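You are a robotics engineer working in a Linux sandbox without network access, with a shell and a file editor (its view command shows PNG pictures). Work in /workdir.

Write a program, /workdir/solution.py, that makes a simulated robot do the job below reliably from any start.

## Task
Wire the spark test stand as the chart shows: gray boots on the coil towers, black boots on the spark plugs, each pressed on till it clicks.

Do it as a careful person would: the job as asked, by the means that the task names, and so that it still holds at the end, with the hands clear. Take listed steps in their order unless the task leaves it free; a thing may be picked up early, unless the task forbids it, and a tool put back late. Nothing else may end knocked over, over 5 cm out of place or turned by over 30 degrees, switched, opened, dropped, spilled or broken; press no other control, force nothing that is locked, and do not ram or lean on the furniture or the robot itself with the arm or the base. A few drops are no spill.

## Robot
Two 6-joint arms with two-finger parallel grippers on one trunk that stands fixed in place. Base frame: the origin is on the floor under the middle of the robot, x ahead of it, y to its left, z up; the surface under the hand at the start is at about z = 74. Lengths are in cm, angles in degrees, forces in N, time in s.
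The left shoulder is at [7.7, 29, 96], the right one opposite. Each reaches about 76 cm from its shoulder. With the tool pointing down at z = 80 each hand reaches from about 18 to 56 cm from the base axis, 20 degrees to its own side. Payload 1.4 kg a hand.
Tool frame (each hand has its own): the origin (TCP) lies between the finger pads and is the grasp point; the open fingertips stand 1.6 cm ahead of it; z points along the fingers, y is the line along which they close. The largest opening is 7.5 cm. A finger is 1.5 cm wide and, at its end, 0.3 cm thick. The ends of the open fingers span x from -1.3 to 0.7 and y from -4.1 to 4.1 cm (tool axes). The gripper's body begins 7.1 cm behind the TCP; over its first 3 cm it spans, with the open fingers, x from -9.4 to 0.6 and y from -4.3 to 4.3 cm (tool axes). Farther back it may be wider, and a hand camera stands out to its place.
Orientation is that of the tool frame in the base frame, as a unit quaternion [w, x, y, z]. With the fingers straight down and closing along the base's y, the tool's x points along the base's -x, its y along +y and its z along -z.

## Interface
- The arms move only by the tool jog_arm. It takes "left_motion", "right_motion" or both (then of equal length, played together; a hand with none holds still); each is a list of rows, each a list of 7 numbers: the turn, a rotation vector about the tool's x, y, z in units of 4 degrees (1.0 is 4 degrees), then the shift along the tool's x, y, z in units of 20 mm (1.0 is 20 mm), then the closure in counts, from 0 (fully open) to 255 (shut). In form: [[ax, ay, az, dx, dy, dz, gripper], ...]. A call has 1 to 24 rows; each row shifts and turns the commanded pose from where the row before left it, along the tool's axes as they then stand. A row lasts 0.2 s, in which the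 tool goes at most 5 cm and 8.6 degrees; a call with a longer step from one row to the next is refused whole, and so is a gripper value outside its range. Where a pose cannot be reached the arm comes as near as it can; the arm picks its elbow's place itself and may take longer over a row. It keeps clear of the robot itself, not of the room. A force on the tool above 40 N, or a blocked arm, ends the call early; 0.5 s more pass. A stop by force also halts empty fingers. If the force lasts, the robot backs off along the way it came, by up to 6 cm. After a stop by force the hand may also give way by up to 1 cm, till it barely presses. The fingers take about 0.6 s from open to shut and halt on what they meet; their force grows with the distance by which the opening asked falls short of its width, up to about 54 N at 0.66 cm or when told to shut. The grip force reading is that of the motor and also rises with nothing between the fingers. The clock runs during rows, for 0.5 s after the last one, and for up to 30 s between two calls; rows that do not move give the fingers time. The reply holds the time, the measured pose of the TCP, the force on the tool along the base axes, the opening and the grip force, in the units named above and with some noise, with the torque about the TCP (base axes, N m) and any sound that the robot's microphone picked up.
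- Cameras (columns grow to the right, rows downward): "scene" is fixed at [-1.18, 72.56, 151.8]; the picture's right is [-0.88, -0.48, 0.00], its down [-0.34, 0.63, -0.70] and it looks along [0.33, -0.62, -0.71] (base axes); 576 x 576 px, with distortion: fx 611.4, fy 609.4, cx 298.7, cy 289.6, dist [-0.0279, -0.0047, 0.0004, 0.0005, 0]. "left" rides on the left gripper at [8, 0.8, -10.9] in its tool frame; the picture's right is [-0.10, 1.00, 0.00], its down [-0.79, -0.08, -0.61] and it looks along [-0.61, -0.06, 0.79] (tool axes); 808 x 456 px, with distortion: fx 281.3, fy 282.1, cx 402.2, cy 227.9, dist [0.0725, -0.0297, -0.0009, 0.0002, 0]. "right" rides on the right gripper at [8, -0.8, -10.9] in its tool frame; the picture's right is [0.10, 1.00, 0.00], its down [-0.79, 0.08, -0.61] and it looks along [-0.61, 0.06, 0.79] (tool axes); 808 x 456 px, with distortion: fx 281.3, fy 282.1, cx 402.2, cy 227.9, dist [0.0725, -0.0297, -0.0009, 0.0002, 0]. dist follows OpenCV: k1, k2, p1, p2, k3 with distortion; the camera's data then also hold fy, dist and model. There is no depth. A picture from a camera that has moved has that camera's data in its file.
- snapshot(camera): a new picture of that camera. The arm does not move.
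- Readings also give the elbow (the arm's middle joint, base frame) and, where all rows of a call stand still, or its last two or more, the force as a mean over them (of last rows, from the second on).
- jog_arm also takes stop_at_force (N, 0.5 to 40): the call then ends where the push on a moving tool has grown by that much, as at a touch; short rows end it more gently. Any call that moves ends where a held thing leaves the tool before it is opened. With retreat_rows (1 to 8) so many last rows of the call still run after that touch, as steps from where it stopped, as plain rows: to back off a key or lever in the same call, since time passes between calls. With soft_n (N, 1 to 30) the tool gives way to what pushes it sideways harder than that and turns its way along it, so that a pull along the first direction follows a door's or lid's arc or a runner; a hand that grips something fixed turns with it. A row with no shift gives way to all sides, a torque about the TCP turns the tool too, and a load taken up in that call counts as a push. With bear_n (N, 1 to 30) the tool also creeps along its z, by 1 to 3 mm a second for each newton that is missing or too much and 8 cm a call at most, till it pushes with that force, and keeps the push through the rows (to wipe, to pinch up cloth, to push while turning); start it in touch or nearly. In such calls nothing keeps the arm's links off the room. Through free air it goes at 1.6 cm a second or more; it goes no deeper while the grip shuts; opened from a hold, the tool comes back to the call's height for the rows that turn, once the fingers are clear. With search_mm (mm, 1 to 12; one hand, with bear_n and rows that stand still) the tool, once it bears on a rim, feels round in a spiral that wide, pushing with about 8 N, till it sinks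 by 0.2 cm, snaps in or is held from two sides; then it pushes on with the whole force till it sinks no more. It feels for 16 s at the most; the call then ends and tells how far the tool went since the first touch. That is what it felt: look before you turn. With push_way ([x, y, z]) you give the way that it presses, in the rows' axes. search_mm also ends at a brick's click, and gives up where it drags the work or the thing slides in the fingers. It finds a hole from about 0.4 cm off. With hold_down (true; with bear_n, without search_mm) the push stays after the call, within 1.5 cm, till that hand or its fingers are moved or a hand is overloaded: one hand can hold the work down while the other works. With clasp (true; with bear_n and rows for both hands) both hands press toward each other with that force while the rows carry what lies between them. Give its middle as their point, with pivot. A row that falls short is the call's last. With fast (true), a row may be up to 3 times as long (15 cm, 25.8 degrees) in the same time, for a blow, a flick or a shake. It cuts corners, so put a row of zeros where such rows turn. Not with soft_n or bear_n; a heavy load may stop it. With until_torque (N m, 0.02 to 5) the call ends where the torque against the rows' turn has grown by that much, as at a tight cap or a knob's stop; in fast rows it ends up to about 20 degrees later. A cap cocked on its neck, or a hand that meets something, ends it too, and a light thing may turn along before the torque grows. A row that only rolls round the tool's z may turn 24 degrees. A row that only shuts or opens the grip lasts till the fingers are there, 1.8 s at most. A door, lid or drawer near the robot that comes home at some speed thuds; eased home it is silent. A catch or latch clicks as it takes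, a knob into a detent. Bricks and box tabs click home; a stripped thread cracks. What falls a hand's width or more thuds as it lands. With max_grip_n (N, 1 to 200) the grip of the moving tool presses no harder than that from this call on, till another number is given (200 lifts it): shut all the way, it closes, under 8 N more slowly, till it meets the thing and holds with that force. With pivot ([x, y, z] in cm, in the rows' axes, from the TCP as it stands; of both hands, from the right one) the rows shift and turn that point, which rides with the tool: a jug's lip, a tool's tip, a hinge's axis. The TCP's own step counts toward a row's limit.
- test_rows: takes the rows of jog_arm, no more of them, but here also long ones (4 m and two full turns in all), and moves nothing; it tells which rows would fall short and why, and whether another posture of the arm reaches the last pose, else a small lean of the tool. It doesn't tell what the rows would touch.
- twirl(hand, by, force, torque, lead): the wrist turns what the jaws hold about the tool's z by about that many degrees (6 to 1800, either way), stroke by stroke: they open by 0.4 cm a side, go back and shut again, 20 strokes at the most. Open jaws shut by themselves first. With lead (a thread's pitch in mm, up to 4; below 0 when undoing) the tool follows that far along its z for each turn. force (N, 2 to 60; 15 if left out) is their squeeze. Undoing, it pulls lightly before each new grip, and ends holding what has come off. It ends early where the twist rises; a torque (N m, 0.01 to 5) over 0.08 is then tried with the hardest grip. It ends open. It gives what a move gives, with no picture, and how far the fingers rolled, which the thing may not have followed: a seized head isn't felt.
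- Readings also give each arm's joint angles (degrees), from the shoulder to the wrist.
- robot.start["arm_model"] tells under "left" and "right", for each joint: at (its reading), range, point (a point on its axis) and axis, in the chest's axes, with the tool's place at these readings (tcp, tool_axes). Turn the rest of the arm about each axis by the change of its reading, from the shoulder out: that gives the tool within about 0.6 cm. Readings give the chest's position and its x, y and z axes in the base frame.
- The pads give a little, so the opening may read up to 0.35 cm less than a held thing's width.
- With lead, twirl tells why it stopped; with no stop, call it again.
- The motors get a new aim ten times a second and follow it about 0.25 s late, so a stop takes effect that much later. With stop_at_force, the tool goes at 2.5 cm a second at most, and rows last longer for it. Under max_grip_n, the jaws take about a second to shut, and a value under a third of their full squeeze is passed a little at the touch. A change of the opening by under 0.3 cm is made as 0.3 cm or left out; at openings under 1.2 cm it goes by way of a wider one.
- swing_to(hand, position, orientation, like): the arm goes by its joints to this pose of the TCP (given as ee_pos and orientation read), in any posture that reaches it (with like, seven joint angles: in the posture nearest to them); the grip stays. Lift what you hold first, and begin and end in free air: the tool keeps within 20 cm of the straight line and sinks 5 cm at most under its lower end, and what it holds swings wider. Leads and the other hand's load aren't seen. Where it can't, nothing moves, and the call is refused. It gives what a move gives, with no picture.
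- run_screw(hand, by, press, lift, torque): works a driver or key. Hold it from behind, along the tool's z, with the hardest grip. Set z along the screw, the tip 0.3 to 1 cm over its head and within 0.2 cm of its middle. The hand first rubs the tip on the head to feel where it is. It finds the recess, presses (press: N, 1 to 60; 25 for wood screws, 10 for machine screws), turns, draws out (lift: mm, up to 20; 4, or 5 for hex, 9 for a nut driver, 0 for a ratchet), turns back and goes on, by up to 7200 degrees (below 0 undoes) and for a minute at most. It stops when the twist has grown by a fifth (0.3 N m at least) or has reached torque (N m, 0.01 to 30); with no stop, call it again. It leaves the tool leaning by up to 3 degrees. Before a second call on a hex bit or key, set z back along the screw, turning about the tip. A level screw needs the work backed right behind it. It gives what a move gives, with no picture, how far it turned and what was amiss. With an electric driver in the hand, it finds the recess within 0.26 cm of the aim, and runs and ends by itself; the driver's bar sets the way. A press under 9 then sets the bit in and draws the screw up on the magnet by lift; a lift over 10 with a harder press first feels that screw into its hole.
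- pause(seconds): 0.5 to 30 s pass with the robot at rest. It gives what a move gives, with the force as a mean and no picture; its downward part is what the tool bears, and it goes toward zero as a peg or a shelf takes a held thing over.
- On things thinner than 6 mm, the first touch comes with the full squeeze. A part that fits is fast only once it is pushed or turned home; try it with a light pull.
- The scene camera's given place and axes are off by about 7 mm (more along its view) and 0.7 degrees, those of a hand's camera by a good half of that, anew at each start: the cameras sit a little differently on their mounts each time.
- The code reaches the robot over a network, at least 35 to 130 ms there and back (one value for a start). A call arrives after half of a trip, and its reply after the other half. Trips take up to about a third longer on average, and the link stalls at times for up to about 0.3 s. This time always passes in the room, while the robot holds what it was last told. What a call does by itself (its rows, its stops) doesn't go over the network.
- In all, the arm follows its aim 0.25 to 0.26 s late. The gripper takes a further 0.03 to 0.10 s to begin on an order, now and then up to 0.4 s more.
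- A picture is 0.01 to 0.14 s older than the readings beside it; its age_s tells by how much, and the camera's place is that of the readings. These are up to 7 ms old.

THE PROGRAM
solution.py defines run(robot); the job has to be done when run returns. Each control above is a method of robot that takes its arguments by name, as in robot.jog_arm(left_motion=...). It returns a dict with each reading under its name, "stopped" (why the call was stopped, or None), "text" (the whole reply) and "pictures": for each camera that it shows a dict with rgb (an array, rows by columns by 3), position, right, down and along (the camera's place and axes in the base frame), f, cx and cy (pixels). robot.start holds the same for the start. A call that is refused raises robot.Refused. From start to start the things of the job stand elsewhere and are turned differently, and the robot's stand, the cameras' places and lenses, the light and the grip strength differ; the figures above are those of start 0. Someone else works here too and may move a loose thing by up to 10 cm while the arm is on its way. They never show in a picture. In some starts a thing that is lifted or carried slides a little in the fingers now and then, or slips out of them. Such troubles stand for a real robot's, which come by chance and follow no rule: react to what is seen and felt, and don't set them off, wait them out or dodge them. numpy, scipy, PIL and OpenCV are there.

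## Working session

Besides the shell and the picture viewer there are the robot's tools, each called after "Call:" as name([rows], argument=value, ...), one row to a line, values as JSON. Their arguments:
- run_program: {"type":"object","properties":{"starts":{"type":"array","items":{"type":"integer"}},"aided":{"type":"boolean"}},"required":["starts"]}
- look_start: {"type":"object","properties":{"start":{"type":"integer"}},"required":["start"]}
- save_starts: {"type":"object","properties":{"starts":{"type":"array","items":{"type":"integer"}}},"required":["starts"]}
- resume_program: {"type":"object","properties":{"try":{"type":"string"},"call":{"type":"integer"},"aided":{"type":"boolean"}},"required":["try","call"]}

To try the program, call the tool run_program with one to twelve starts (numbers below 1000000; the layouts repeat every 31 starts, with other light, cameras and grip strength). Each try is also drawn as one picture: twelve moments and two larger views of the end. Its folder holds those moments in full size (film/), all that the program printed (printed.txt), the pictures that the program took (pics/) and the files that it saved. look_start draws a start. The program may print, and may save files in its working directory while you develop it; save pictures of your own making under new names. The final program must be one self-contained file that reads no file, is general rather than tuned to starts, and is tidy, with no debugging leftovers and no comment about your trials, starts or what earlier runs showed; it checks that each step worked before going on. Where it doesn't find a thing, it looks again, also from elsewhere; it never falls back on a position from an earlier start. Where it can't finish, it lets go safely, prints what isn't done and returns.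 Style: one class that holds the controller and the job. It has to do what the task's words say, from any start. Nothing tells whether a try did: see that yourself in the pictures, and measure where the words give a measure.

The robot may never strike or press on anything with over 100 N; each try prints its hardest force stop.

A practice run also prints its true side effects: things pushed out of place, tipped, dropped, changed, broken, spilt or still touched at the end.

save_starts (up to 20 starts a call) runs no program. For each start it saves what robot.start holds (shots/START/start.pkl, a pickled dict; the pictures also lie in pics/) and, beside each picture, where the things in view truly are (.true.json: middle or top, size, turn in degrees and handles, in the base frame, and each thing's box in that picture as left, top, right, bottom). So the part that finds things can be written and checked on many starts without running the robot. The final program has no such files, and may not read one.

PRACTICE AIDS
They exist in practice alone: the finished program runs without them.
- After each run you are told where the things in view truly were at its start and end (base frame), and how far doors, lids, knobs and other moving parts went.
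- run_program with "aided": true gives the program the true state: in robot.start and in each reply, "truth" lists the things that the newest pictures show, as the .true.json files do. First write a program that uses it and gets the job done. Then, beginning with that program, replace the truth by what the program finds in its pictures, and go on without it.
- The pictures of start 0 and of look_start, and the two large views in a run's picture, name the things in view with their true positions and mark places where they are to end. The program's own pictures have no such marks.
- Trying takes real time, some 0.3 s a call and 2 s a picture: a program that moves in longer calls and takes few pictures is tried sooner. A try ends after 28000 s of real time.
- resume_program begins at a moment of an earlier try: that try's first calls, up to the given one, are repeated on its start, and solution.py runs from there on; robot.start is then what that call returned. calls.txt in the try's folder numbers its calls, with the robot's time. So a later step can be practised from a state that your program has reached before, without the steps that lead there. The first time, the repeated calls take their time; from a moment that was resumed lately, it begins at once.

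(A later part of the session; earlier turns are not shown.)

```bash
cd /workdir; sed -n 1,420p src/j_job.py
```

```text
# --------------------------------------------------------------------- job

WIRING = {"A": "3", "B": "2", "C": "1", "D": "6", "E": "4", "F": "7", "G": "8", "H": "5"}

# Each lead with the posts that its boots go to in turn. The towers are filled from the middle out. At a tower the
# hand needs the plug above it and those next to that one bare, so some black boots wait on another plug, unclicked.
MOVES = "D:D5 C:C4 B:B3 A:A B:2 C:1 D:3 E:E4 F:F5 G:G6 H:H G:8 F:7 D:6 H:5 A:3"
HUNG = {"gray": 1.7, "black": 1.9}
PARKED = np.radians([-58, 5, 92, 80, 90, 0])
STAND_OFF = 1.3  # how far before a post a boot is brought to its height
ABOVE_ALL = 14.5
HANGING = 24.0  # held this high by one boot, a lead hangs clear of the table
TOUCH = 20.0  # the force at which a hand that comes down stops
AWKWARD, BLOCKED = 1.2, 5.0  # costs of a plan: from here on it is avoided, and from there on never tried
SIDE_VIEWS = ((-4, 25, -90), (16, 25, -90), (14, 39, -90), (-4, 39, -90))  # x, y and heading, on the left
WIDER_VIEWS = ((-8, 6, 0), (-10, 22, -60), (-8, 48, -70), (10, 50, -70), (26, 34, -70))
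BLACK_VIEWS = ((((0, 0), (3, -60)), (1,), 0.45),  # shifts and headings, heights to search at, least merit
               (((-7, -40), (7, 20)), (1, 3.5, 6), 0.45), (((-3, -90), (-9, 20)), (1, 3.5, 6), 0.1))
DRAWS = ((-2.5, 0, 0), (-4, 0, 0), (-4, 3, 0), (-4, -3, 0), (-1, 4, 0), (-1, -4, 0), (-6, 0, 0))
TRIM_LIMIT = np.radians([1, 1, 1.2, 3.5, 3.5, 3.5])


class SparkStandWirer:
    """Wires the stand lead by lead. All poses are in the stand's frame; a step that fails raises RuntimeError."""

    def __init__(self, robot):
        self.robot, self.reply = robot, robot.start
        self.model, self.fixed, self.chart = stand_model(), stand_balls(), chart_balls(frame(origin=28 * X))
        self.errors, self.covariance, self.sightings = ERROR_MEAN.copy(), np.diag(ERROR_SPREAD ** 2), []
        self.aim = {hand: self.reading(hand) for hand in HANDS}
        self.nominal = {hand: inverse(self.aim[hand]) @ view_of(robot.start["pictures"][hand]).pose for hand in HANDS}
        self.mount = dict(self.nominal)
        self.offset = {hand: np.zeros(6) for hand in HANDS}  # true joint angles less read ones, as last seen
        self.trim = {hand: np.zeros(6) for hand in HANDS}  # commanded joint angles less those reached
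        self.counts = dict.fromkeys(HANDS, 0)
        self.adrift = set()  # hands whose commanded pose is known only roughly, since they were stopped
        self.hand = "left"
        self.held = None  # the boot in the fingers, in the tool's frame
        self.places, self.depths = {}, {}  # the post that each (lead, kind) is on; how deep on each post
        self.seated = set()  # the posts whose boot has clicked
        self.loose, self.cables = [], np.zeros((0, 4))  # boots and bits of cable on the table, as last seen
        self.lying, self.spurned = [], []  # the leads that were left on the table; where picks have failed
        self.trail = []  # the way that the held boot has come
        self.laid = None  # where a lead has just been laid down, on top of all others
        self.clicked = False

    # ---- arm control

    def reading(self, hand):
        axes = Rotation.from_quat(np.roll(self.reply[hand + "_orientation"], -1)).as_matrix()
        return frame(axes, self.reply[hand + "_ee_pos"])

    def gap(self):
        return self.reply[self.hand + "_finger_gap"]

    def joints(self):
        return joints_for(self.hand, self.reading(self.hand))[0]

    def joints_at(self, pose):
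        return joints_for(self.hand, stand_pose(self.errors) @ pose, self.offset[self.hand])[0]

    def pose_at(self, joints):
        return inverse(stand_pose(self.errors)) @ chain(self.hand, joints + self.offset[self.hand])[0]

    def tool(self):
        return self.pose_at(self.joints())

    def jog(self, rows, **options):
        """Play rows of turns and shifts; returns whether they ran through."""
        hand = self.hand
        for first in range(0, len(rows), 24):
            motion = [[*map(float, row), self.counts[hand]] for row in rows[first:first + 24]]
            self.reply = self.robot.jog_arm(**{hand + "_motion": motion}, **options)
            self.clicked |= "snap" in self.reply["text"]
            if self.reply["stopped"] or "out of reach" in self.reply["text"]:
                self.aim[hand], self.trim[hand] = self.reading(hand), np.zeros(6)
                self.adrift.add(hand)
                return False
        return True

    def anchor(self):
        """Give the commanded pose outright, so that it is known exactly again."""
        hand, aim = self.hand, self.aim[self.hand]
        with suppress(self.robot.Refused):
            self.reply = self.robot.swing_to(
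                hand=hand, position=aim[:3, 3].tolist(), like=self.reply[hand + "_joint angles"],
                orientation=np.roll(Rotation.from_matrix(aim[:3, :3]).as_quat(), 1).tolist())
            self.adrift.remove(hand)

    def drive(self, stops, stride=1.5, **options):
        """Command the arm through these joint angles."""
        hand, rows = self.hand, []
        for joints in joint_path(hand, [joints_for(hand, self.aim[hand])[0], *np.clip(stops, *LIMITS.T)], stride):
            pose = chain(hand, joints)[0]
            rows.append(step_of(inverse(self.aim[hand]) @ pose) / np.repeat([np.radians(4), 2], 3))
            self.aim[hand] = pose
        return self.jog(rows + [np.zeros(6)], **options)

    def reach(self, goal, tolerance=0.15, tries=3, **options):
        """Bring the tool to a pose nearby, making up for the joints' sag and friction."""
        target, trim = self.joints_at(goal), self.trim
        for _ in range(tries):
            if not self.drive([target + trim[self.hand]], **options):
                return False
            miss = step_of(inverse(goal) @ self.tool())
            if np.linalg.norm(miss[3:]) < tolerance and np.linalg.norm(miss[:3]) < 0.03:
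                break
            trim[self.hand] = np.clip(trim[self.hand] + 0.8 * (target - self.joints()), -TRIM_LIMIT, TRIM_LIMIT)
        return np.linalg.norm(miss[3:]) < 0.6

    def raised(self, pose, height):
        """Joint angles for a pose lifted by so much; if the reach needs it, drawn toward the shoulder or tipped ahead."""
        hand, based = self.hand, stand_pose(self.errors) @ frame(origin=height * Z) @ pose
        inward = unit((BASE * [1, HANDS[hand], 1] - based[:3, 3]) * [1, 1, 0])
        pull, tilt = np.array(list(itertools.product(range(-11, 25), range(0, 1 if self.held else 25, 8)))).T * (height > 0)
        axes = Rotation.from_rotvec(np.outer(np.radians(tilt), np.cross(Z, inward))).as_matrix() @ based[:3, :3]
        joints, room = joints_for(hand, frame(axes, based[:3, 3] + np.outer(pull, inward)), self.offset[hand])
        best = (np.minimum(room, 0.12) - 0.002 * abs(pull) - 0.0004 * tilt).argmax()
        return np.clip(joints[best], *(LIMITS + [0.05, -0.05]).T)

    def travel(self, goal, floor=ABOVE_ALL):
        """Go to a pose by the lowest clear way that keeps the tool above a floor."""
        hand = self.hand
        self.offset[hand] = joint_errors(self.errors, hand).copy()
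        ends, balls, routes = (self.tool(), goal), self.obstacles(), []
        for rise in (0, 3, 6, 10, 15):
            stops = [self.raised(end, max(floor - end[2, 3], 0) + rise) for end in ends]
            poses = np.array([self.pose_at(joints) for joints in joint_path(hand, stops, 2.5)])
            low = np.maximum(floor - 1 - poses[:, 2, 3], 0)
            routes.append(((self.strain(hand, poses, self.gap(), balls, 1.5) + low).max() + 0.03 * rise, stops))
        self.follow([*min(routes, key=lambda route: route[0])[1], self.joints_at(goal)])
        if hand in self.adrift and not self.held:
            self.anchor()

    def follow(self, stops):
        """Go through these joint angles in free air."""
        hand = self.hand
        self.trail += [self.joints(), *stops]
        self.trim[hand] *= 0.3
        path = joint_path(hand, [joints_for(hand, self.aim[hand])[0], *(stops + self.trim[hand])], 2.5 if self.held else 4.5)
        if not self.drive([off_body(hand, joints, self.gap()) for joints in path], 4.8):
            raise RuntimeError("the arm was stopped on its way")

    def use(self, hand):
        """Work with this hand; the other one is parked first."""
        if hand != self.hand:
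            self.park()
            self.hand = hand

    def park(self):
        self.travel(self.pose_at(PARKED))

    def open_to(self, gap):
        counts = round(255 * (1 - gap / 7.5))
        if counts != self.counts[self.hand]:
            self.counts[self.hand] = counts
            self.jog([np.zeros(6)])

    # ---- seeing

    def picture(self):
        return view_of(self.robot.snapshot(camera=self.hand)["pictures"][self.hand])

    def look(self, view=None, gap=None, place=True):
        """A picture from the hand, placed on the stand; this also refines what is known of the arm's errors."""
        hand, view, mount = self.hand, view or self.picture(), self.mount[self.hand]
        joints = joints_for(hand, view.pose @ inverse(self.nominal[hand]))[0]
        view.pose = mount
        view.hidden = grown(hand_mask(view, gap or self.gap()), 1)
        in_hand = covered(view, [boot_hull(self.held)] if self.held else [])
        view.pose = expected = self.pose_at(joints) @ mount
        if not place:
            return view
        boots = covered(view, [boot_hull(boot) for boot in self.mounted()])
        jacobian = camera_pose(self.errors, hand, joints, mount)[1]
        information = register(view, self.model, grown(view.hidden | view.red | in_hand | boots, 3), expected,
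                               jacobian @ self.covariance @ jacobian.T + UNMODELLED,
                               widely=sum(seen.hand == hand for seen in self.sightings) < 6)
        if information is not None:
            self.sightings = [seen for seen in self.sightings[-70:]
                              if seen.hand != hand or np.abs(seen.joints - joints).max() > 0.08]
            self.sightings.append(SimpleNamespace(
                hand=hand, joints=joints, mount=mount, pose=view.pose,
                weight=information @ np.linalg.inv(4 * np.eye(6) + UNMODELLED @ information)))
            self.errors, self.covariance = calibrate(self.errors, self.sightings)
            self.offset[hand] = joints_for(hand, stand_pose(self.errors) @ view.pose @ inverse(mount))[0] - joints
        return view

    def find_the_stand(self):
        """Find the stand roughly, from the hand that sees it best."""
        for attempt in range(4):
            found = []
            for self.hand in HANDS:
                if attempt:
                    self.drive([np.radians([30 - 12 * attempt, 12, 85, 95 - 12 * attempt, 90, 20 * attempt - 30])], 4.5)
                view = self.picture() if attempt else view_of(self.robot.start["pictures"][self.hand])
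                pose, view.pose = view.pose, self.nominal[self.hand]
                blocked, view.pose = grown(hand_mask(view, self.gap()), 6) | view.red, pose
                found.append((*find_stand(view, self.model, blocked), self.hand))
            found.sort(key=lambda result: -result[1])
            stand, match, _ = found[0]
            if match > 0.65:
                self.errors[12:] = *stand[:3, 3], turn_of(stand[:3, :3])[2]
                self.covariance[12:, 12:] = np.diag([1, 1, 0.01, 0.003])
                return [hand for *_, hand in found]
        raise RuntimeError("the stand wasn't found")

    def calibrate_hands(self):
        """Find each camera on its hand and each hand on the stand."""
        hands = self.find_the_stand()
        for self.hand in hands:
            first, gap = self.picture(), self.gap()
            self.travel(self.viewpoint([2, 21 * HANDS[self.hand], 0], -20 * HANDS[self.hand], 30), 22)
            self.open_to(OPENING["gray"])
            shots = [(first, gap), (self.picture(), self.gap())]
            self.mount[self.hand] = find_mount([(copy(view), gap) for view, gap in shots], self.nominal[self.hand])[0]
            for view, gap in shots:
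                self.look(view, gap)
            self.park()

    def viewpoint(self, target, heading, distance):
        """A tool pose from which the hand's camera has a target well in view, looking about along a heading."""
        swing, pitch, lean, extra = np.array(list(itertools.product(
            range(-60, 61, 15), range(-10, 41, 10), (0, 15, -15), (-4, 0, 4)))).T
        axes = attitude(heading + swing, pitch, lean)
        eye = self.mount[self.hand][:3, 3] + (distance + extra)[:, None] * unit([-0.33, 0, 1])
        poses = frame(axes, target - (axes @ eye[:, :, None])[..., 0])
        dislike = (swing / 60) ** 2 + ((pitch - 5) / 50) ** 2 + (lean / 40) ** 2 + (extra / 10) ** 2
        return poses[(self.strain(self.hand, poses, 3.5, self.obstacles(), 2.5) * 3 + dislike).argmin()]

    def survey(self, spots, heights=(1.0,), earlier=()):
        """Look at each (place, heading, distance) and note the loose boots at these heights; returns all the views."""
        views = list(earlier)
        for place, heading, distance in spots:
            self.travel(self.viewpoint(place, heading, distance))
            view = self.look(place=abs(place[1]) < 35)
            view.hidden |= grown(covered(view, [boot_hull(boot) for boot in self.mounted()]), 4)
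            view.boots = [boot for height in heights for boot in loose_boots(view, distance + 14, height)]
            views.append(view)
        self.loose = distinct([triangulated(boot, views) for boot in distinct([b for view in views for b in view.boots])])
        self.cables = np.zeros((0, 4))
        return views

    def mounted(self, but=None):
        return [boot_on(post, depth) for post, depth in self.depths.items() if post != but]

    # ---- planning

    def obstacles(self, but=None):
        """Balls for the chart, the stand and the boots on it, less one post and its boot."""
        balls = self.fixed
        if but:
            balls = balls[(np.linalg.norm(balls[:, 1:3] - tip_of(but)[1:], axis=1) > 0.01)]
        return np.vstack([balls, self.chart] + [boot_balls(boot) for boot in self.mounted(but)])

    def strain(self, hand, poses, gap, balls, margin=0.6):
        """How near each tool pose comes to the arm's limits or to a collision: 0 is well clear, 2 or more touches."""
        shape, poses = poses.shape[:-2], poses.reshape(-1, 4, 4)
        based = stand_pose(self.errors) @ poses
        joints, room = joints_for(hand, based, joint_errors(self.errors, hand))
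        read = based @ inverse(based[room.argmax()]) @ chain(hand, joints[room.argmax()])[0]
        body = np.minimum(*(body_clearance(hand_corners(frame(axes[:, :3, :3], read[:, :3, 3]), hand, gap))
                            for axes in (based, read)))
        heights = hand_corners(poses, hand, gap)[..., 2]
        return 2 * (shortfall(room, 0.14) + shortfall(body - 0.1, margin)
                    + shortfall(ball_clearance(poses, gap, balls), margin)
                    + shortfall(heights.min(axis=1), margin / 2) + shortfall(heights[:, :8].min(axis=1), 3)).reshape(shape)

    def post_strain(self, hand, post, grips):
        """For each lean and grip: the strain of putting a boot on a post, or taking it off."""
        kind, balls = kind_of(post), self.obstacles(post)
        width = 2 * PROFILE[kind][-1, 1] - 0.1
        on, home, off = (boot_on(post, depth).pose @ ROLLS[:, None] @ grips
                         for depth in (SEATED[kind] + 0.2, SEATED[kind] + 0.5, -0.7))
        above = lifted(on, ROLLS[:, None], 5)
        return 0.8 * LEANS[:, None] ** 2 + np.maximum.reduce([
            self.strain(hand, on, OPENING[kind], balls), self.strain(hand, home, width, balls),
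            self.strain(hand, off, width, balls), self.strain(hand, above, width, balls[:0]) / 2])

    def finger_room(self, poses, boot):
        """For each sidestep and tool pose: the room that the fingers have to shut on a loose boot and nothing else."""
        gap, poses = OPENING[boot.kind], poses.reshape(-1, 4, 4)
        clutter = np.vstack([self.cables[apart(self.cables, along(boot, [-0.5]))[:, 0] > 1.3]]
                            + [boot_balls(other) for other in self.loose
                               if np.linalg.norm(along(other, 0.5) - along(boot, 0.5)) > 1.1])
        return np.array([np.minimum(ball_clearance(poses @ frame(origin=step * Y), gap, clutter, True), 0.6 - abs(step))
                         for step in SIDESTEPS])

    def table_strain(self, hand, boot, grips, lean):
        """For each lean and grip: the strain of taking a loose boot."""
        sunk = max(PROFILE[boot.kind][-1, 1] - along(boot, STATION[boot.kind])[2], 0)
        rolled, gap = frame(origin=sunk * Z) @ levelled(boot) @ ROLLS[:, None], OPENING[boot.kind]
        poses, balls = rolled @ grips, self.obstacles()
        return (self.strain(hand, poses, gap, balls) + self.strain(hand, lifted(poses, rolled, 4.5), gap, balls) / 2
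                + np.minimum(0.6 * shortfall(self.finger_room(poses, boot).max(axis=0), 0.4), 1.5).reshape(poses.shape[:2])
                + (1.5 + 10 * abs(lean)) * (LEANS[:, None] - lean) ** 2)

    def plan(self, boot, source, post, lean=0.0, same_hand=False):
        """The hand, lean and grip that suit taking a boot and, if one is given, putting it on a post.

        A gray boot is left to the hand that works on its side. The cost leaves out what the post alone would cost.
        """
        (grips, dislike), plans, least = grip_choices(boot.kind, either_way=not (source or post)), [], np.inf
        for hand in [self.hand] if same_hand or boot.kind == "gray" else HANDS:
            ahead = dislike + (self.post_strain(hand, post, grips).min(axis=0) if post else 0)
            cost = self.post_strain(hand, source, grips) if source else self.table_strain(hand, boot, grips, lean)
            cost, least = cost + ahead + 0.15 * (hand != self.hand), min(least, ahead.min())
            roll, grip = np.unravel_index(cost.argmin(), cost.shape)
            plans.append(SimpleNamespace(cost=cost.min(), hand=hand, roll=ROLLS[roll], grip=grips[grip]))
        best = min(plans, key=lambda plan: plan.cost)
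        best.cost -= least
        return best

    def plan_pinch(self, lead):
        """Where the present hand best takes a lead by its cable."""
        (poses, nodes, dislike), gap, balls = pinch_choices(lead), OPENING["cable"], self.obstacles()
        poses = off_table(poses, gap, 0.3)
        clutter = np.vstack([np.c_[other.points, GIRTH] for other in [lead] + self.lying])
        cost = (dislike + self.strain(self.hand, poses, gap, balls, 1.2) + self.failures_at(lead.points[nodes])
                + self.strain(self.hand, frame(origin=4 * Z) @ poses, gap, balls, 1.2) / 2
                + np.minimum(0.5 * shortfall(ball_clearance(poses, gap, clutter), 0.6), 3))
        best = cost.argmin()
        return SimpleNamespace(cost=cost[best], pose=poses[best], cable=lead.points[nodes[best] - 2:nodes[best] + 3])

    def plan_draw(self, boot, shift):
        """Where a hand best pinches the cable behind a loose boot, to shift it by so much."""
        cable, gap, balls, plans = along(boot, np.linspace(-1.4, -3.0, 5)), OPENING["cable"], self.obstacles(), []
        swing, pitch, lean = np.array(list(itertools.product((0, 18, -18), range(-16, 21, 3), (0, 8, -8)))).T
        poses = off_table(frame(attitude(np.degrees(heading_of(boot)) + swing, pitch, lean), cable[2]), gap, 0.3)
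        moved = frame(origin=shift + 1.5 * Z) @ poses
        for hand in HANDS:
            cost = (self.strain(hand, poses, gap, balls) + self.strain(hand, moved, gap, balls) / 2
                    + (swing / 30) ** 2 + (pitch / 60) ** 2 + (lean / 30) ** 2 + 0.3 * (hand != self.hand))
            plans.append(SimpleNamespace(cost=cost.min(), hand=hand, pose=poses[cost.argmin()], cable=cable, shift=shift))
        return min(plans, key=lambda plan: plan.cost)

    def crowding(self, outlines, leads):
        """For each set of points on the table: how near it comes to these leads, to fixed things or to the table's edge."""
        balls = self.obstacles()
        taken = KDTree(np.vstack([balls[balls[:, 2] < 5, :2]] + [lead.points[:, :2] for lead in leads]))
        return (6 * shortfall(taken.query(outlines[..., :2])[0], 3).mean(axis=-1)
                + 6 * shortfall(outlines[..., 0].min(axis=-1) + 14, 4))

    def failures_at(self, points):
        return np.sum([np.linalg.norm(points - spot, axis=-1) < 2 for spot in self.spurned], axis=0)

    def bother(self, lead, post):
        """How hard it is to take a lead by its gray boot and, if one is given, put that on a post."""
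        gray = lead.boots.get("gray")
        if not gray:
            return BLOCKED
        return self.plan(gray, None, post).cost + self.failures_at(along(gray, 2.0)) + 4 * max(0.8 - gray.merit, 0)

    # ---- finding boots

    def find_lead(self, post):
        """The loose lead that is best taken next to a tower: on top of the others, and most in the way."""
        def dislike(lead):
            return (min(self.bother(lead, post), 2) / 2 + 3 * sum(beneath(lead, other) for other in leads)
                    + 0.06 * apart(lead.points, tip_of(post)[None] - 7 * X).min() + self.failures_at(lead.points).max() / 2
                    + 0.5 * is_crossed(lead) + 1.5 * (len(lead.boots) < 2) + 3 * ("gray" not in lead.boots))

        side, laid, self.laid = side_of(post), self.laid, None
        fixed_ends = np.array([along(boot, -1.0) for boot in self.mounted()] + [99 * X])
        self.use(hand_at(side))
        for spots in (SIDE_VIEWS, WIDER_VIEWS):
            views = self.survey([([x, y * side, 0], heading * side, 28) for x, y, heading in spots])
            for bend in [along(boot, -16.0) * [1, 1, 0] for boot in self.loose if boot.merit > 0.8]:
                if abs(bend[1]) > 40 and sum(not flagged(view.hidden, project(view, bend)) for view in views) < 2:
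                    views = self.survey([(bend, -80 * side, 28)], earlier=views)
            chart, match = find_chart(views)
            if match > 0.75:
                self.chart = chart_balls(chart)
            leads = traced_leads(views, [boot for boot in self.loose if boot.merit > 0.55])
            choices = [lead for lead in leads if np.linalg.norm(lead.points[:, None] - fixed_ends, axis=2).min() > 1.5]
            if choices:
                self.cables = np.vstack([np.c_[lead.points, GIRTH][5:-5] for lead in leads])
                if laid is not None:
                    min(leads, key=lambda lead: apart(lead.points, laid[None]).min()).on_top = True
                best = min(choices, key=dislike)
                self.lying = [lead for lead in leads if lead is not best]
                return best
        raise RuntimeError("no loose lead was found")

    def find_black(self, lead):
        """The loose black boot whose cable runs toward that of a lead's gray boot."""
        tower = self.places[lead, "gray"]
        tip, side = tip_of(tower), side_of(tower)
        self.use(hand_at(side))
        junction, bend = np.array([-5.5, tip[1] + 7 * side, 1]), np.array([-15, tip[1] + 2.5 * side, 1])
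        foreign = [other.boots["black"] for other in self.lying if "black" in other.boots]

        def misfit(boot):
            known = any(np.linalg.norm(along(boot, 0.0) - along(other, 0.0)) < 1.5 for other in foreign)
            return (np.linalg.norm(along(boot, -10.0) - bend) + 0.5 * np.linalg.norm(along(boot, 0.0) - junction)
                    + 9 * known + 10 * max(0.8 - boot.merit, 0))

        for looks, heights, least in BLACK_VIEWS:
            self.survey([(junction + [1.5, shift * side, 0], heading * side, 23) for shift, heading in looks], heights)
            boots = [boot for boot in self.loose if boot.kind == "black" and boot.merit > least and misfit(boot) < 14]
            if boots:
                return min(boots, key=misfit)
        raise RuntimeError("the black boot wasn't found")

    def see_on(self, post):
        """The boot that hangs or sits on a post, as it shows from here."""
        view, expected = self.look(), boot_on(post, self.depths[post], (4, 5, 0.35, 0.3, 0.2))
        boot = fit_boot(view, expected)
        mouth = along(boot, length_of(boot.kind)) - tip_of(post)
        if boot.merit > 0.4 and np.hypot(mouth[1], mouth[2] / 2) < 0.7:
            self.depths[post] = mouth[0]
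            return boot
        if not view.share:
            raise RuntimeError("the stand can't be made out")
        if post not in self.seated and (boot.merit > 0.8 or post_is_bare(view, expected)):
            self.forget(post)
            raise RuntimeError(f"the boot has come off {post}")
        return expected
```

```bash
cd /workdir; sed -n 420,840p src/j_job.py
```

```text
        return expected

    def forget(self, post):
        self.places = {boot: place for boot, place in self.places.items() if place != post}
        self.seated.discard(post)
        del self.depths[post]

    # ---- handling boots

    def approach(self, boot, source, post, lean=0.0):
        """Open the hand above a boot, on the table or on a source post, so that it can go on to another post."""
        plan = self.plan(boot, source, post, lean)
        if plan.cost > BLOCKED:
            raise RuntimeError("the hand can't get at the boot")
        self.use(plan.hand)
        self.open_to(OPENING[boot.kind])
        rolled = levelled(boot) @ plan.roll
        self.travel(lifted(rolled @ plan.grip, rolled, 5))
        return plan

    def squeeze(self, least, most):
        """Shut the fingers; returns whether they press on something of such a width."""
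        self.open_to(0)
        return least < self.gap() < most and self.reply[self.hand + "_gripper_force"] > 15

    def grip(self, boot, widths=(0.8, 2.3)):
        before = carried(inverse(self.tool()), boot)
        if along(before, STATION[boot.kind])[2] > 1.6:
            raise RuntimeError("the fingers didn't get down beside the boot")
        if not self.squeeze(*widths):
            raise RuntimeError("the fingers didn't shut on the boot alone")
        self.held, self.trail = gripped(before), [self.joints()]

    def pick_up(self, boot, post, lean=0.0):
        """Take a boot from the table, finding it anew on the way down."""
        self.spurned.append(along(boot, 2.0))
        plan = self.approach(boot, None, post, lean)
        propped = is_propped(boot)
        for height in (2.2, 0, None):
            view = self.look()
            seen = fit_boot(view, loosened(boot, 3, 0.2) if propped else on_table(view, boot, 0.3))
            if height and not (seen.merit > 0.5 and shade_fits(view, seen, 0.1)):
                seen = look_alike(view, boot)
            if seen and seen.merit > 0.5:
                self.loose = [carried(frame(origin=along(seen, 1.5) - along(boot, 1.5)), other) for other in self.loose]
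                boot = seen
            elif not behind_cable(view, boot):
                raise RuntimeError("the boot isn't where it was seen")
            if height:
                self.cables = cable_balls(view, boot)
                plan = self.plan(boot, None, post, lean, same_hand=True)
                if plan.cost > BLOCKED:
                    raise RuntimeError("the hand can't get at the boot")
            if height is not None:
                rolled = levelled(boot) @ plan.roll
                room = self.finger_room(rolled @ plan.grip, boot)[:, 0]
                goal = rolled @ plan.grip @ frame(origin=SIDESTEPS[(room - 0.3 * abs(SIDESTEPS)).argmax()] * Y)
                self.reach(off_table(lifted(goal, rolled, height), self.gap(), 0.15), stop_at_force=TOUCH)
        self.grip(boot, SQUEEZED[boot.kind])
        self.follow([self.joints_at(lifted(self.tool(), rolled, 4))])
        if self.gap() < 0.8:
            raise RuntimeError("the boot has slipped")
        self.spurned.pop()

    def pinch(self, boot, plan):
        """Take a boot's lead by its cable and lift that a little."""
        if plan.cost > BLOCKED:
            raise RuntimeError("the hand can't get at the lead")
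        self.spurned.append(plan.cable[2])
        self.open_to(OPENING["cable"])
        self.travel(frame(origin=4 * Z) @ plan.pose)
        view, shifts = self.look(), np.outer(np.arange(-1.5, 1.51, 0.1), unit(plan.pose[:3, 1] * [1, 1, 0]))
        misfit = np.nan_to_num(off_cable(view, plan.cable + shifts[:, None]), nan=0.5) @ [0.1, 0.25, 0.3, 0.25, 0.1]
        best = (misfit + 0.1 * (shifts ** 2).sum(axis=1)).argmin()
        if misfit[best] > 0.4:
            raise RuntimeError("the cable isn't where it was seen")
        goal = frame(origin=shifts[best]) @ plan.pose
        self.reach(frame(origin=0.8 * Z) @ goal, 0.2)
        sunk = frame(origin=(-1.2 if plan.cable[2, 2] < 0.5 else -0.5) * Z) @ goal
        self.drive([self.joints_at(sunk) + self.trim[self.hand]], stop_at_force=TOUCH)
        self.drive([self.joints()])
        if not self.squeeze(0.12, 1.3):
            raise RuntimeError("the fingers missed the cable")
        self.held, self.trail = carried(inverse(self.tool()), boot), [self.joints()]
        self.follow([self.joints_at(frame(origin=2.5 * Z) @ self.tool())])
        self.spurned.pop()

    def tow(self, lead, plan, lift):
        """Take a lead by its bend to where its gray boot is easier to take: along the table, or lifted clear of all."""
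        self.pinch(next(iter(lead.boots.values())), plan)
        tool, lie = self.tool(), levelled(lead.boots["gray"]) if "gray" in lead.boots else lie_of(lead)
        options = np.array(list(itertools.product(range(-22, 15, 2), range(-20, 21, 2), np.radians([0, 15, -15, 30, -30]))))
        options = options[np.hypot(options[:, 0], options[:, 1]) > 5]
        shifts = options * [1, 1, 0]
        moves = np.array([frame(about(2, part * options[:, 2]), tool[:3, 3] + part * shifts) @ frame(origin=-tool[:3, 3])
                          for part in (0.3, 0.65, 1)])
        if lift:  # the lead hangs on edge, and is let down sideways so that it lies flat again
            aside = tool[:3, 1] * np.sign((lead.points.mean(axis=0) - tool[:3, 3]) @ tool[:3, 1])
            moves = np.array([moves[-1] @ frame(origin=4 * aside + 6 * Z), moves[-1]])
        outlines = lead.points[::4] @ np.swapaxes(moves[..., :3, :3], -1, -2) + moves[..., None, :3, 3]
        balls, retaken = self.obstacles(), moves[-1] @ lie @ frame(attitude(0, 15), [2.3, 0, 1])
        cost = (self.strain(self.hand, moves[-2:] @ tool, 0.6, balls, 1.5).sum(axis=0)
                + np.minimum(self.strain(self.hand, retaken, 3.2, balls, 2.5), 4)
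                + self.crowding(outlines, []).mean(axis=0) + (1 + 2 * lift) * self.crowding(outlines[-1], self.lying)
                + 2 * shortfall(41 - abs(retaken[:, 1, 3]), 8) + (1 + unit(shifts) @ lie[:3, 0]) * (not lift)
                + 0.02 * np.linalg.norm(shifts, axis=1) + 0.2 * abs(options[:, 2]))
        way = moves[:, cost.argmin()] @ tool
        if lift:
            self.travel(way[0], HANGING)
        self.follow([self.joints_at(pose) for pose in (*way, frame(origin=-1.5 * Z) @ way[-1])])
        self.laid = self.tool()[:3, 3]
        self.release()

    def draw(self, boot, plan):
        """Shift a loose boot a little, by the cable just behind it."""
        self.use(plan.hand)
        self.pinch(boot, plan)
        self.drive([self.joints_at(frame(origin=plan.shift - Z) @ self.tool())])
        self.release()

    def uncross(self, lead):
        """Lift a lead's black boot over the gray one to its own side; returns whether there was room for that."""
        black, aside = lead.boots["black"], wing_of(lead) * seen_from_gray(lead)[-4, 1]
        shift = frame(origin=(4.5 - aside) * wing_of(lead) * levelled(lead.boots["gray"])[:3, 1])
        plan = self.plan(black, None, None)
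        end = frame(origin=Z) @ shift @ levelled(black) @ plan.roll @ plan.grip
        if plan.cost + self.strain(plan.hand, end, 3.2, self.obstacles()) + self.failures_at(along(black, 2.0)) > 2:
            return False
        self.pick_up(black, None)
        self.follow([self.joints_at(frame(origin=height * Z) @ shift @ self.tool()) for height in (0, -3)])
        self.release()
        return True

    def pull_off(self, source, post):
        """Take the boot off a post."""
        if source in TOWERS:
            self.use(hand_at(side_of(source)))
        plan = self.approach(boot_on(source, self.depths[source]), source, post)
        self.reach(levelled(self.see_on(source)) @ plan.roll @ plan.grip)
        self.grip(self.see_on(source))
        if self.slide(source, boot_on(source, 0).pose @ plan.roll, -0.7, 38) > 0:
            self.held = None
            raise RuntimeError("the boot wouldn't come off")
        self.forget(source)
        self.trail = [self.joints()]

    def check_held(self, post):
        """Look, and see how the boot lies in the fingers now, and that it can go on a post like that."""
        view = self.look()
        view.pose = self.mount[self.hand]
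        seen = self.gap() > 0.7 and fit_held(view, self.held, self.gap())
        if not seen:
            raise RuntimeError("the boot has slipped")
        self.held = seen
        if self.post_strain(self.hand, post, self.grip_now()[None]).min() > 2 * BLOCKED:
            raise RuntimeError("the boot has turned in the fingers")

    def grip_now(self):
        return inverse(levelled(self.held) @ frame(about(0, np.pi)))

    def mouth(self, post):
        """Where the held boot's mouth is from a post's tip."""
        return apply(self.tool(), along(self.held, length_of(self.held.kind))) - tip_of(post)

    def slide(self, post, rolled, depth, most):
        """Push or pull the held boot along a post to a depth, with a force that grows while it sticks."""
        hand, force, at = self.hand, 1.0, self.mouth(post)[0]
        way = np.sign(depth - at)
        self.clicked = False
        while way * (depth - at) > 0 and force < (most if at > 0.45 or way < 0 else 9) and not (self.clicked and way > 0):
            goal = frame(origin=(at + 0.35 * way) * X) @ rolled @ self.grip_now()
            target = self.joints_at(goal)
            point = apply(stand_pose(self.errors), tip_of(post))
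            push = yielding(hand, target, point, way * force * stand_pose(self.errors)[:3, 0])
            if not self.drive([target + self.trim[hand] + push]):
                break
            gained = way * (self.mouth(post)[0] - at)
            at += way * gained
            force = max(force + (np.clip(0.2 * force, 1.6, 3.5) if gained < 0.2 else min(4 * (0.4 - gained), 0.8)), 0)
            level = frame(origin=(way * gained - 0.35 * way) * X) @ goal
            self.trim[hand] = np.clip(self.trim[hand] + 0.4 * (self.joints_at(level) - self.joints()),
                                      -TRIM_LIMIT, TRIM_LIMIT)
        self.drive([self.joints()])
        return self.mouth(post)[0]

    def way_in(self, post):
        """Tool poses that bring a hanging lead down before a tower, slewed so that it misses the robot's platform."""
        side, room, y = side_of(post), self.errors[12] - PLATFORM[1, 0], tip_of(post)[1]
        if room < 17.5:  # the lead's bend has to swing in under the platform
            slew, y, low = 1.3, y + 8 * side, TOWER_Z + 0.3
            stops = [(slew, -6, y, HANGING), (slew, -6, y, low), (0, -5, y, low)]
        else:
            slew, y = np.arccos(min((room - 6.5) / 16.5, 1)), y + 4 * side
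            stops = [(slew, -6, y, HANGING), (slew, -6, y, 9)]
        return [boot_pose(place, -side * angle) @ self.grip_now()
                for angle, *place in [(max(slew, 1.0), -6, 26 * side, HANGING), *stops]]

    def lay_down(self, side, roll=0.0):
        """Lay the held lead on a free spot; rolled far enough, it comes to lie on its other side."""
        spots = np.array(list(itertools.product(range(-7, 18, 2), side * np.arange(22, 39, 4), -side * np.radians([90, 70, 110, 45]))))
        poses, grip = boot_pose(np.c_[spots[:, :2], np.full(len(spots), 3 if roll else 1.6)], spots[:, 2]), self.grip_now()
        outline = np.array([(x, y * side, 0, 1) for x in range(-16, 6, 2) for y in (-2, 1.5, 5)])
        low = poses @ frame(about(0, roll)) @ grip
        high = frame(origin=(HANGING - 3 - grip[2, 3] / 2) * Z + (11 if roll else 2) * side * poses[:, :3, 1]) @ low
        retaken = poses @ frame(attitude(0, 15), [2, 0, 1])
        strain = sum(self.strain(self.hand, ends, 3.2, self.obstacles(), 1.0) for ends in (low, high, retaken))
        best = (strain + self.crowding(outline @ np.swapaxes(poses, 1, 2), self.lying)
                + 0.01 * np.hypot(spots[:, 0] + 3, abs(spots[:, 1]) - 26)).argmin()
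        self.travel(high[best], HANGING - 2)
        self.follow([self.joints_at(pose) for pose in (frame(origin=-7 * Z) @ high[best], low[best])])
        self.laid = self.tool()[:3, 3]
        self.release()

    def release(self):
        """Open the fingers and draw the hand back."""
        self.held = None
        self.open_to(3.2)
        self.reach(self.tool() @ frame(origin=-2.5 * Z), 1)
        self.reach(frame(origin=3 * Z) @ self.tool(), 1)

    def line_up(self, post, rolled, shift):
        """Bring the held boot's mouth just before a post's tip, so much above it; returns whether it is there."""
        self.reach(frame(origin=-STAND_OFF * X) @ rolled @ self.grip_now(), 0.3, 2)
        for _ in range(3):
            if not self.reply["stopped"]:
                self.reach(frame(origin=-0.6 * X) @ rolled @ self.grip_now(), 0.1, 4)
            if self.reply["stopped"]:
                raise RuntimeError("the hand met something before the post")
            self.check_held(post)
            miss = np.linalg.norm(self.mouth(post)[1:] - [0, shift])
            if miss < 0.17:
                break
        return miss < 0.35

    def put(self, post, home):
        """Carry the held boot to a post and press it on: till it clicks, or only so far that it hangs there.

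        One that sticks twice short of the click is left hanging, to be gripped anew.
        """
        kind = self.held.kind
        roll = ROLLS[self.post_strain(self.hand, post, self.grip_now()[None]).argmin()]
        rolled = boot_on(post, 0).pose @ roll
        before = frame(origin=-STAND_OFF * X) @ rolled @ self.grip_now()
        if kind == "black":
            self.travel(lifted(before, rolled, 3))
        else:
            self.travel(before, 0)
        self.check_held(post)
        for shift in (0, 0.2, -0.2, 0.4, -0.4):
            shifted = frame(origin=shift * Z) @ rolled
            if not self.line_up(post, shifted, shift):
                self.trim[self.hand] *= 0
                continue
            reached = self.slide(post, shifted, 3.2 if home else HUNG[kind], 48 if home else 17)
            if self.clicked:
                self.seated.add(post)
            if self.clicked or (0.8 < reached < SEATED[kind] + 0.3 and (shift or not home)):
                self.depths[post] = SEATED[kind] if self.clicked else reached
                break
            self.slide(post, shifted, -0.5, 25)
        else:
            raise RuntimeError("the boot wouldn't go on")
        self.held = None
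        self.open_to(OPENING[kind])
        self.reach(lifted(self.tool(), rolled, 5), 1)

    # ---- the job

    def fetch(self, post):
        """Bring a loose lead before a tower. One that lies awkwardly, tangled or upside down is first laid down anew."""
        side = side_of(post)
        for patience in (5, 4, 3, 2, 1, 0):
            lead = self.find_lead(post)
            upside_down = patience > 1 and "gray" in lead.boots and wing_of(lead) != side
            caught = patience > 1 and any(beneath(lead, other) > 0.4 for other in self.lying)
            crossed = patience > 2 and is_crossed(lead) and not (upside_down or caught)
            if crossed and self.uncross(lead):
                continue
            if not (upside_down or caught or crossed) and self.bother(lead, post) < AWKWARD + 2 * (patience < 2):
                self.pick_up(lead.boots["gray"], post)
                first, *rest = self.way_in(post)
                self.travel(first, HANGING)
                return self.follow([self.joints_at(pose) for pose in rest])
            pinch = self.plan_pinch(lead)
            if self.bother(lead, None) + 3 * caught > pinch.cost + (AWKWARD if upside_down else 0.4):
                self.tow(lead, pinch, caught)
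            else:
                self.pick_up(lead.boots["gray"], None, -0.35 * side * upside_down)
                self.lay_down(side, 1.3 * side * upside_down)
        raise RuntimeError("no lead could be laid ready")

    def lay_ready(self, lead, post):
        """Find the black boot of a lead that is on its tower. If it lies awkwardly, it is drawn aside."""
        def trouble(draw):
            flat = SimpleNamespace(kind="black", pose=boot_pose(along(boot, 2.1) * [1, 1, 0] + draw.shift + 0.88 * Z, heading_of(boot)))
            others = np.vstack([other.points for other in self.lying] + [99 * X])
            return (self.plan(flat, None, post).cost + 0.06 * np.linalg.norm(draw.shift) + 0.5 * draw.cost
                    + 2 * shortfall(apart(along(flat, np.arange(-3.0, 6)), others).min(), 2.5))

        for patience in (2, 1, 0):
            boot = self.find_black(lead)
            self.loose = [other for other in self.loose if other is not boot]
            cost = self.plan(boot, None, post).cost + 1.5 * is_propped(boot)
            if cost < AWKWARD or not patience:
                break
            draws = [draw for draw in (self.plan_draw(boot, shift) for shift in DRAWS) if draw.cost < AWKWARD]
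            draw = min(draws, key=trouble, default=None)
            if not draw or trouble(draw) > cost - 0.2:
                break
            self.draw(boot, draw)
        if cost > BLOCKED + 1.5 * is_propped(boot):
            raise RuntimeError("the hand can't get at the black boot")
        return boot

    def move(self, lead, post):
        """Bring one of a lead's boots to a post."""
        kind, source, home = kind_of(post), self.places.get((lead, kind_of(post))), post in (lead, WIRING[lead])
        if post in self.depths and post != source:
            raise RuntimeError("another boot is still on that post")
        if source:
            self.pull_off(source, post)
        elif kind == "black" and (lead, "gray") in self.places:
            self.pick_up(self.lay_ready(lead, post), post)
        elif kind == "gray" and (lead, "black") not in self.places:
            self.fetch(post)
        else:
            raise RuntimeError("the gray boot isn't on its tower")
        try:
            self.put(post, home)
        except RuntimeError:
            if source and self.gap() > 0.7:
                self.put(source, False)
                self.places[lead, kind] = source
            raise
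        self.places[lead, kind] = post
        self.see_on(post)
        if home and post not in self.seated:
            raise RuntimeError("the boot didn't click")

    def take_off(self, lead):
        """Lay a lead that is on the stand by one boot only back on the table."""
        posts = [post for (name, _), post in self.places.items() if name == lead]
        if len(posts) == 1:
            self.pull_off(posts[0], None)
            self.follow([self.joints_at(pose) for pose in self.way_in(posts[0])[::-1]])
            self.lay_down(side_of(lead))

    def let_go(self):
        """Put what the hand holds back where it came from, and lift the hand clear."""
        if self.held and self.gap() > 0.12:
            self.drive([joints + self.trim[self.hand] for joints in self.trail[::-1]], 2.5)
        self.release()

    def attempt(self, tries, step, *arguments):
        """Try a step so many times at most; returns whether it worked."""
        for _ in range(tries):
            try:
                step(*arguments)
                return True
            except (RuntimeError, self.robot.Refused) as trouble:
                print(f"{' '.join((step.__name__, *arguments))}: {trouble}")
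                with suppress(self.robot.Refused):
                    self.let_go()
        return False

    def wire(self, lead, posts):
        """Take a lead's boots to these posts in turn. A fresh lead that gives trouble is begun again."""
        steps = [(self.move, lead, post) for post in posts] + [(self.lay_ready, lead, WIRING[lead])] * (posts[-1] in TOWERS)
        done = 0
        for _ in range(3):
            while done < len(steps) and self.attempt(2, *steps[done]):
                done += 1
            if done == len(steps):
                return
            if done == 1 and posts[0] in TOWERS:
                self.attempt(2, self.take_off, lead)
                done = int((lead, "gray") in self.places)

    def inspect(self):
        """Look along the stand, and note how deep each boot sits or that it is gone."""
        sights = {post: [] for post in self.depths}
        for y in (-12, -6, 0, 6, 12):
            self.use(hand_at(self.errors[13] + y))
            self.travel(self.viewpoint([1, y, 6], 0, 21), 17)
            view = self.look()
            for post in sights:
                if abs(tip_of(post)[1] - y) < 9:
                    expected = boot_on(post, self.depths[post])
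                    boot = fit_boot(view, expected)
                    depth = along(boot, length_of(boot.kind))[0] - tip_of(post)[0]
                    sights[post].append((boot.merit, depth, view.share > 0 and post_is_bare(view, expected)))
        for post, seen in sights.items():
            merit, depth, _ = max(seen)
            if merit > 0.7:
                self.depths[post] = depth
            elif all(bare for *_, bare in seen):
                self.forget(post)

    def undone(self):
        """Each lead and post where the boot isn't home."""
        return [(lead, post) for lead, plug in WIRING.items() for post in (lead, plug)
                if self.places.get((lead, kind_of(post))) != post or post not in self.seated
                or self.depths[post] < SEATED[kind_of(post)] - 0.4]

    def run(self):
        if self.attempt(2, self.calibrate_hands):
            for lead, posts in (entry.split(":") for entry in MOVES.split()):
                self.wire(lead, posts)
            self.attempt(2, self.inspect)
            for lead, post in self.undone():
                self.attempt(2, self.move, lead, post)
            self.attempt(3, self.park)
        missing = ", ".join(f"the {kind_of(post)} boot of lead {lead} on {post}" for lead, post in self.undone())
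        print(f"Not done: {missing}." if missing else "All leads are wired.")


def run(robot):
    SparkStandWirer(robot).run()
```

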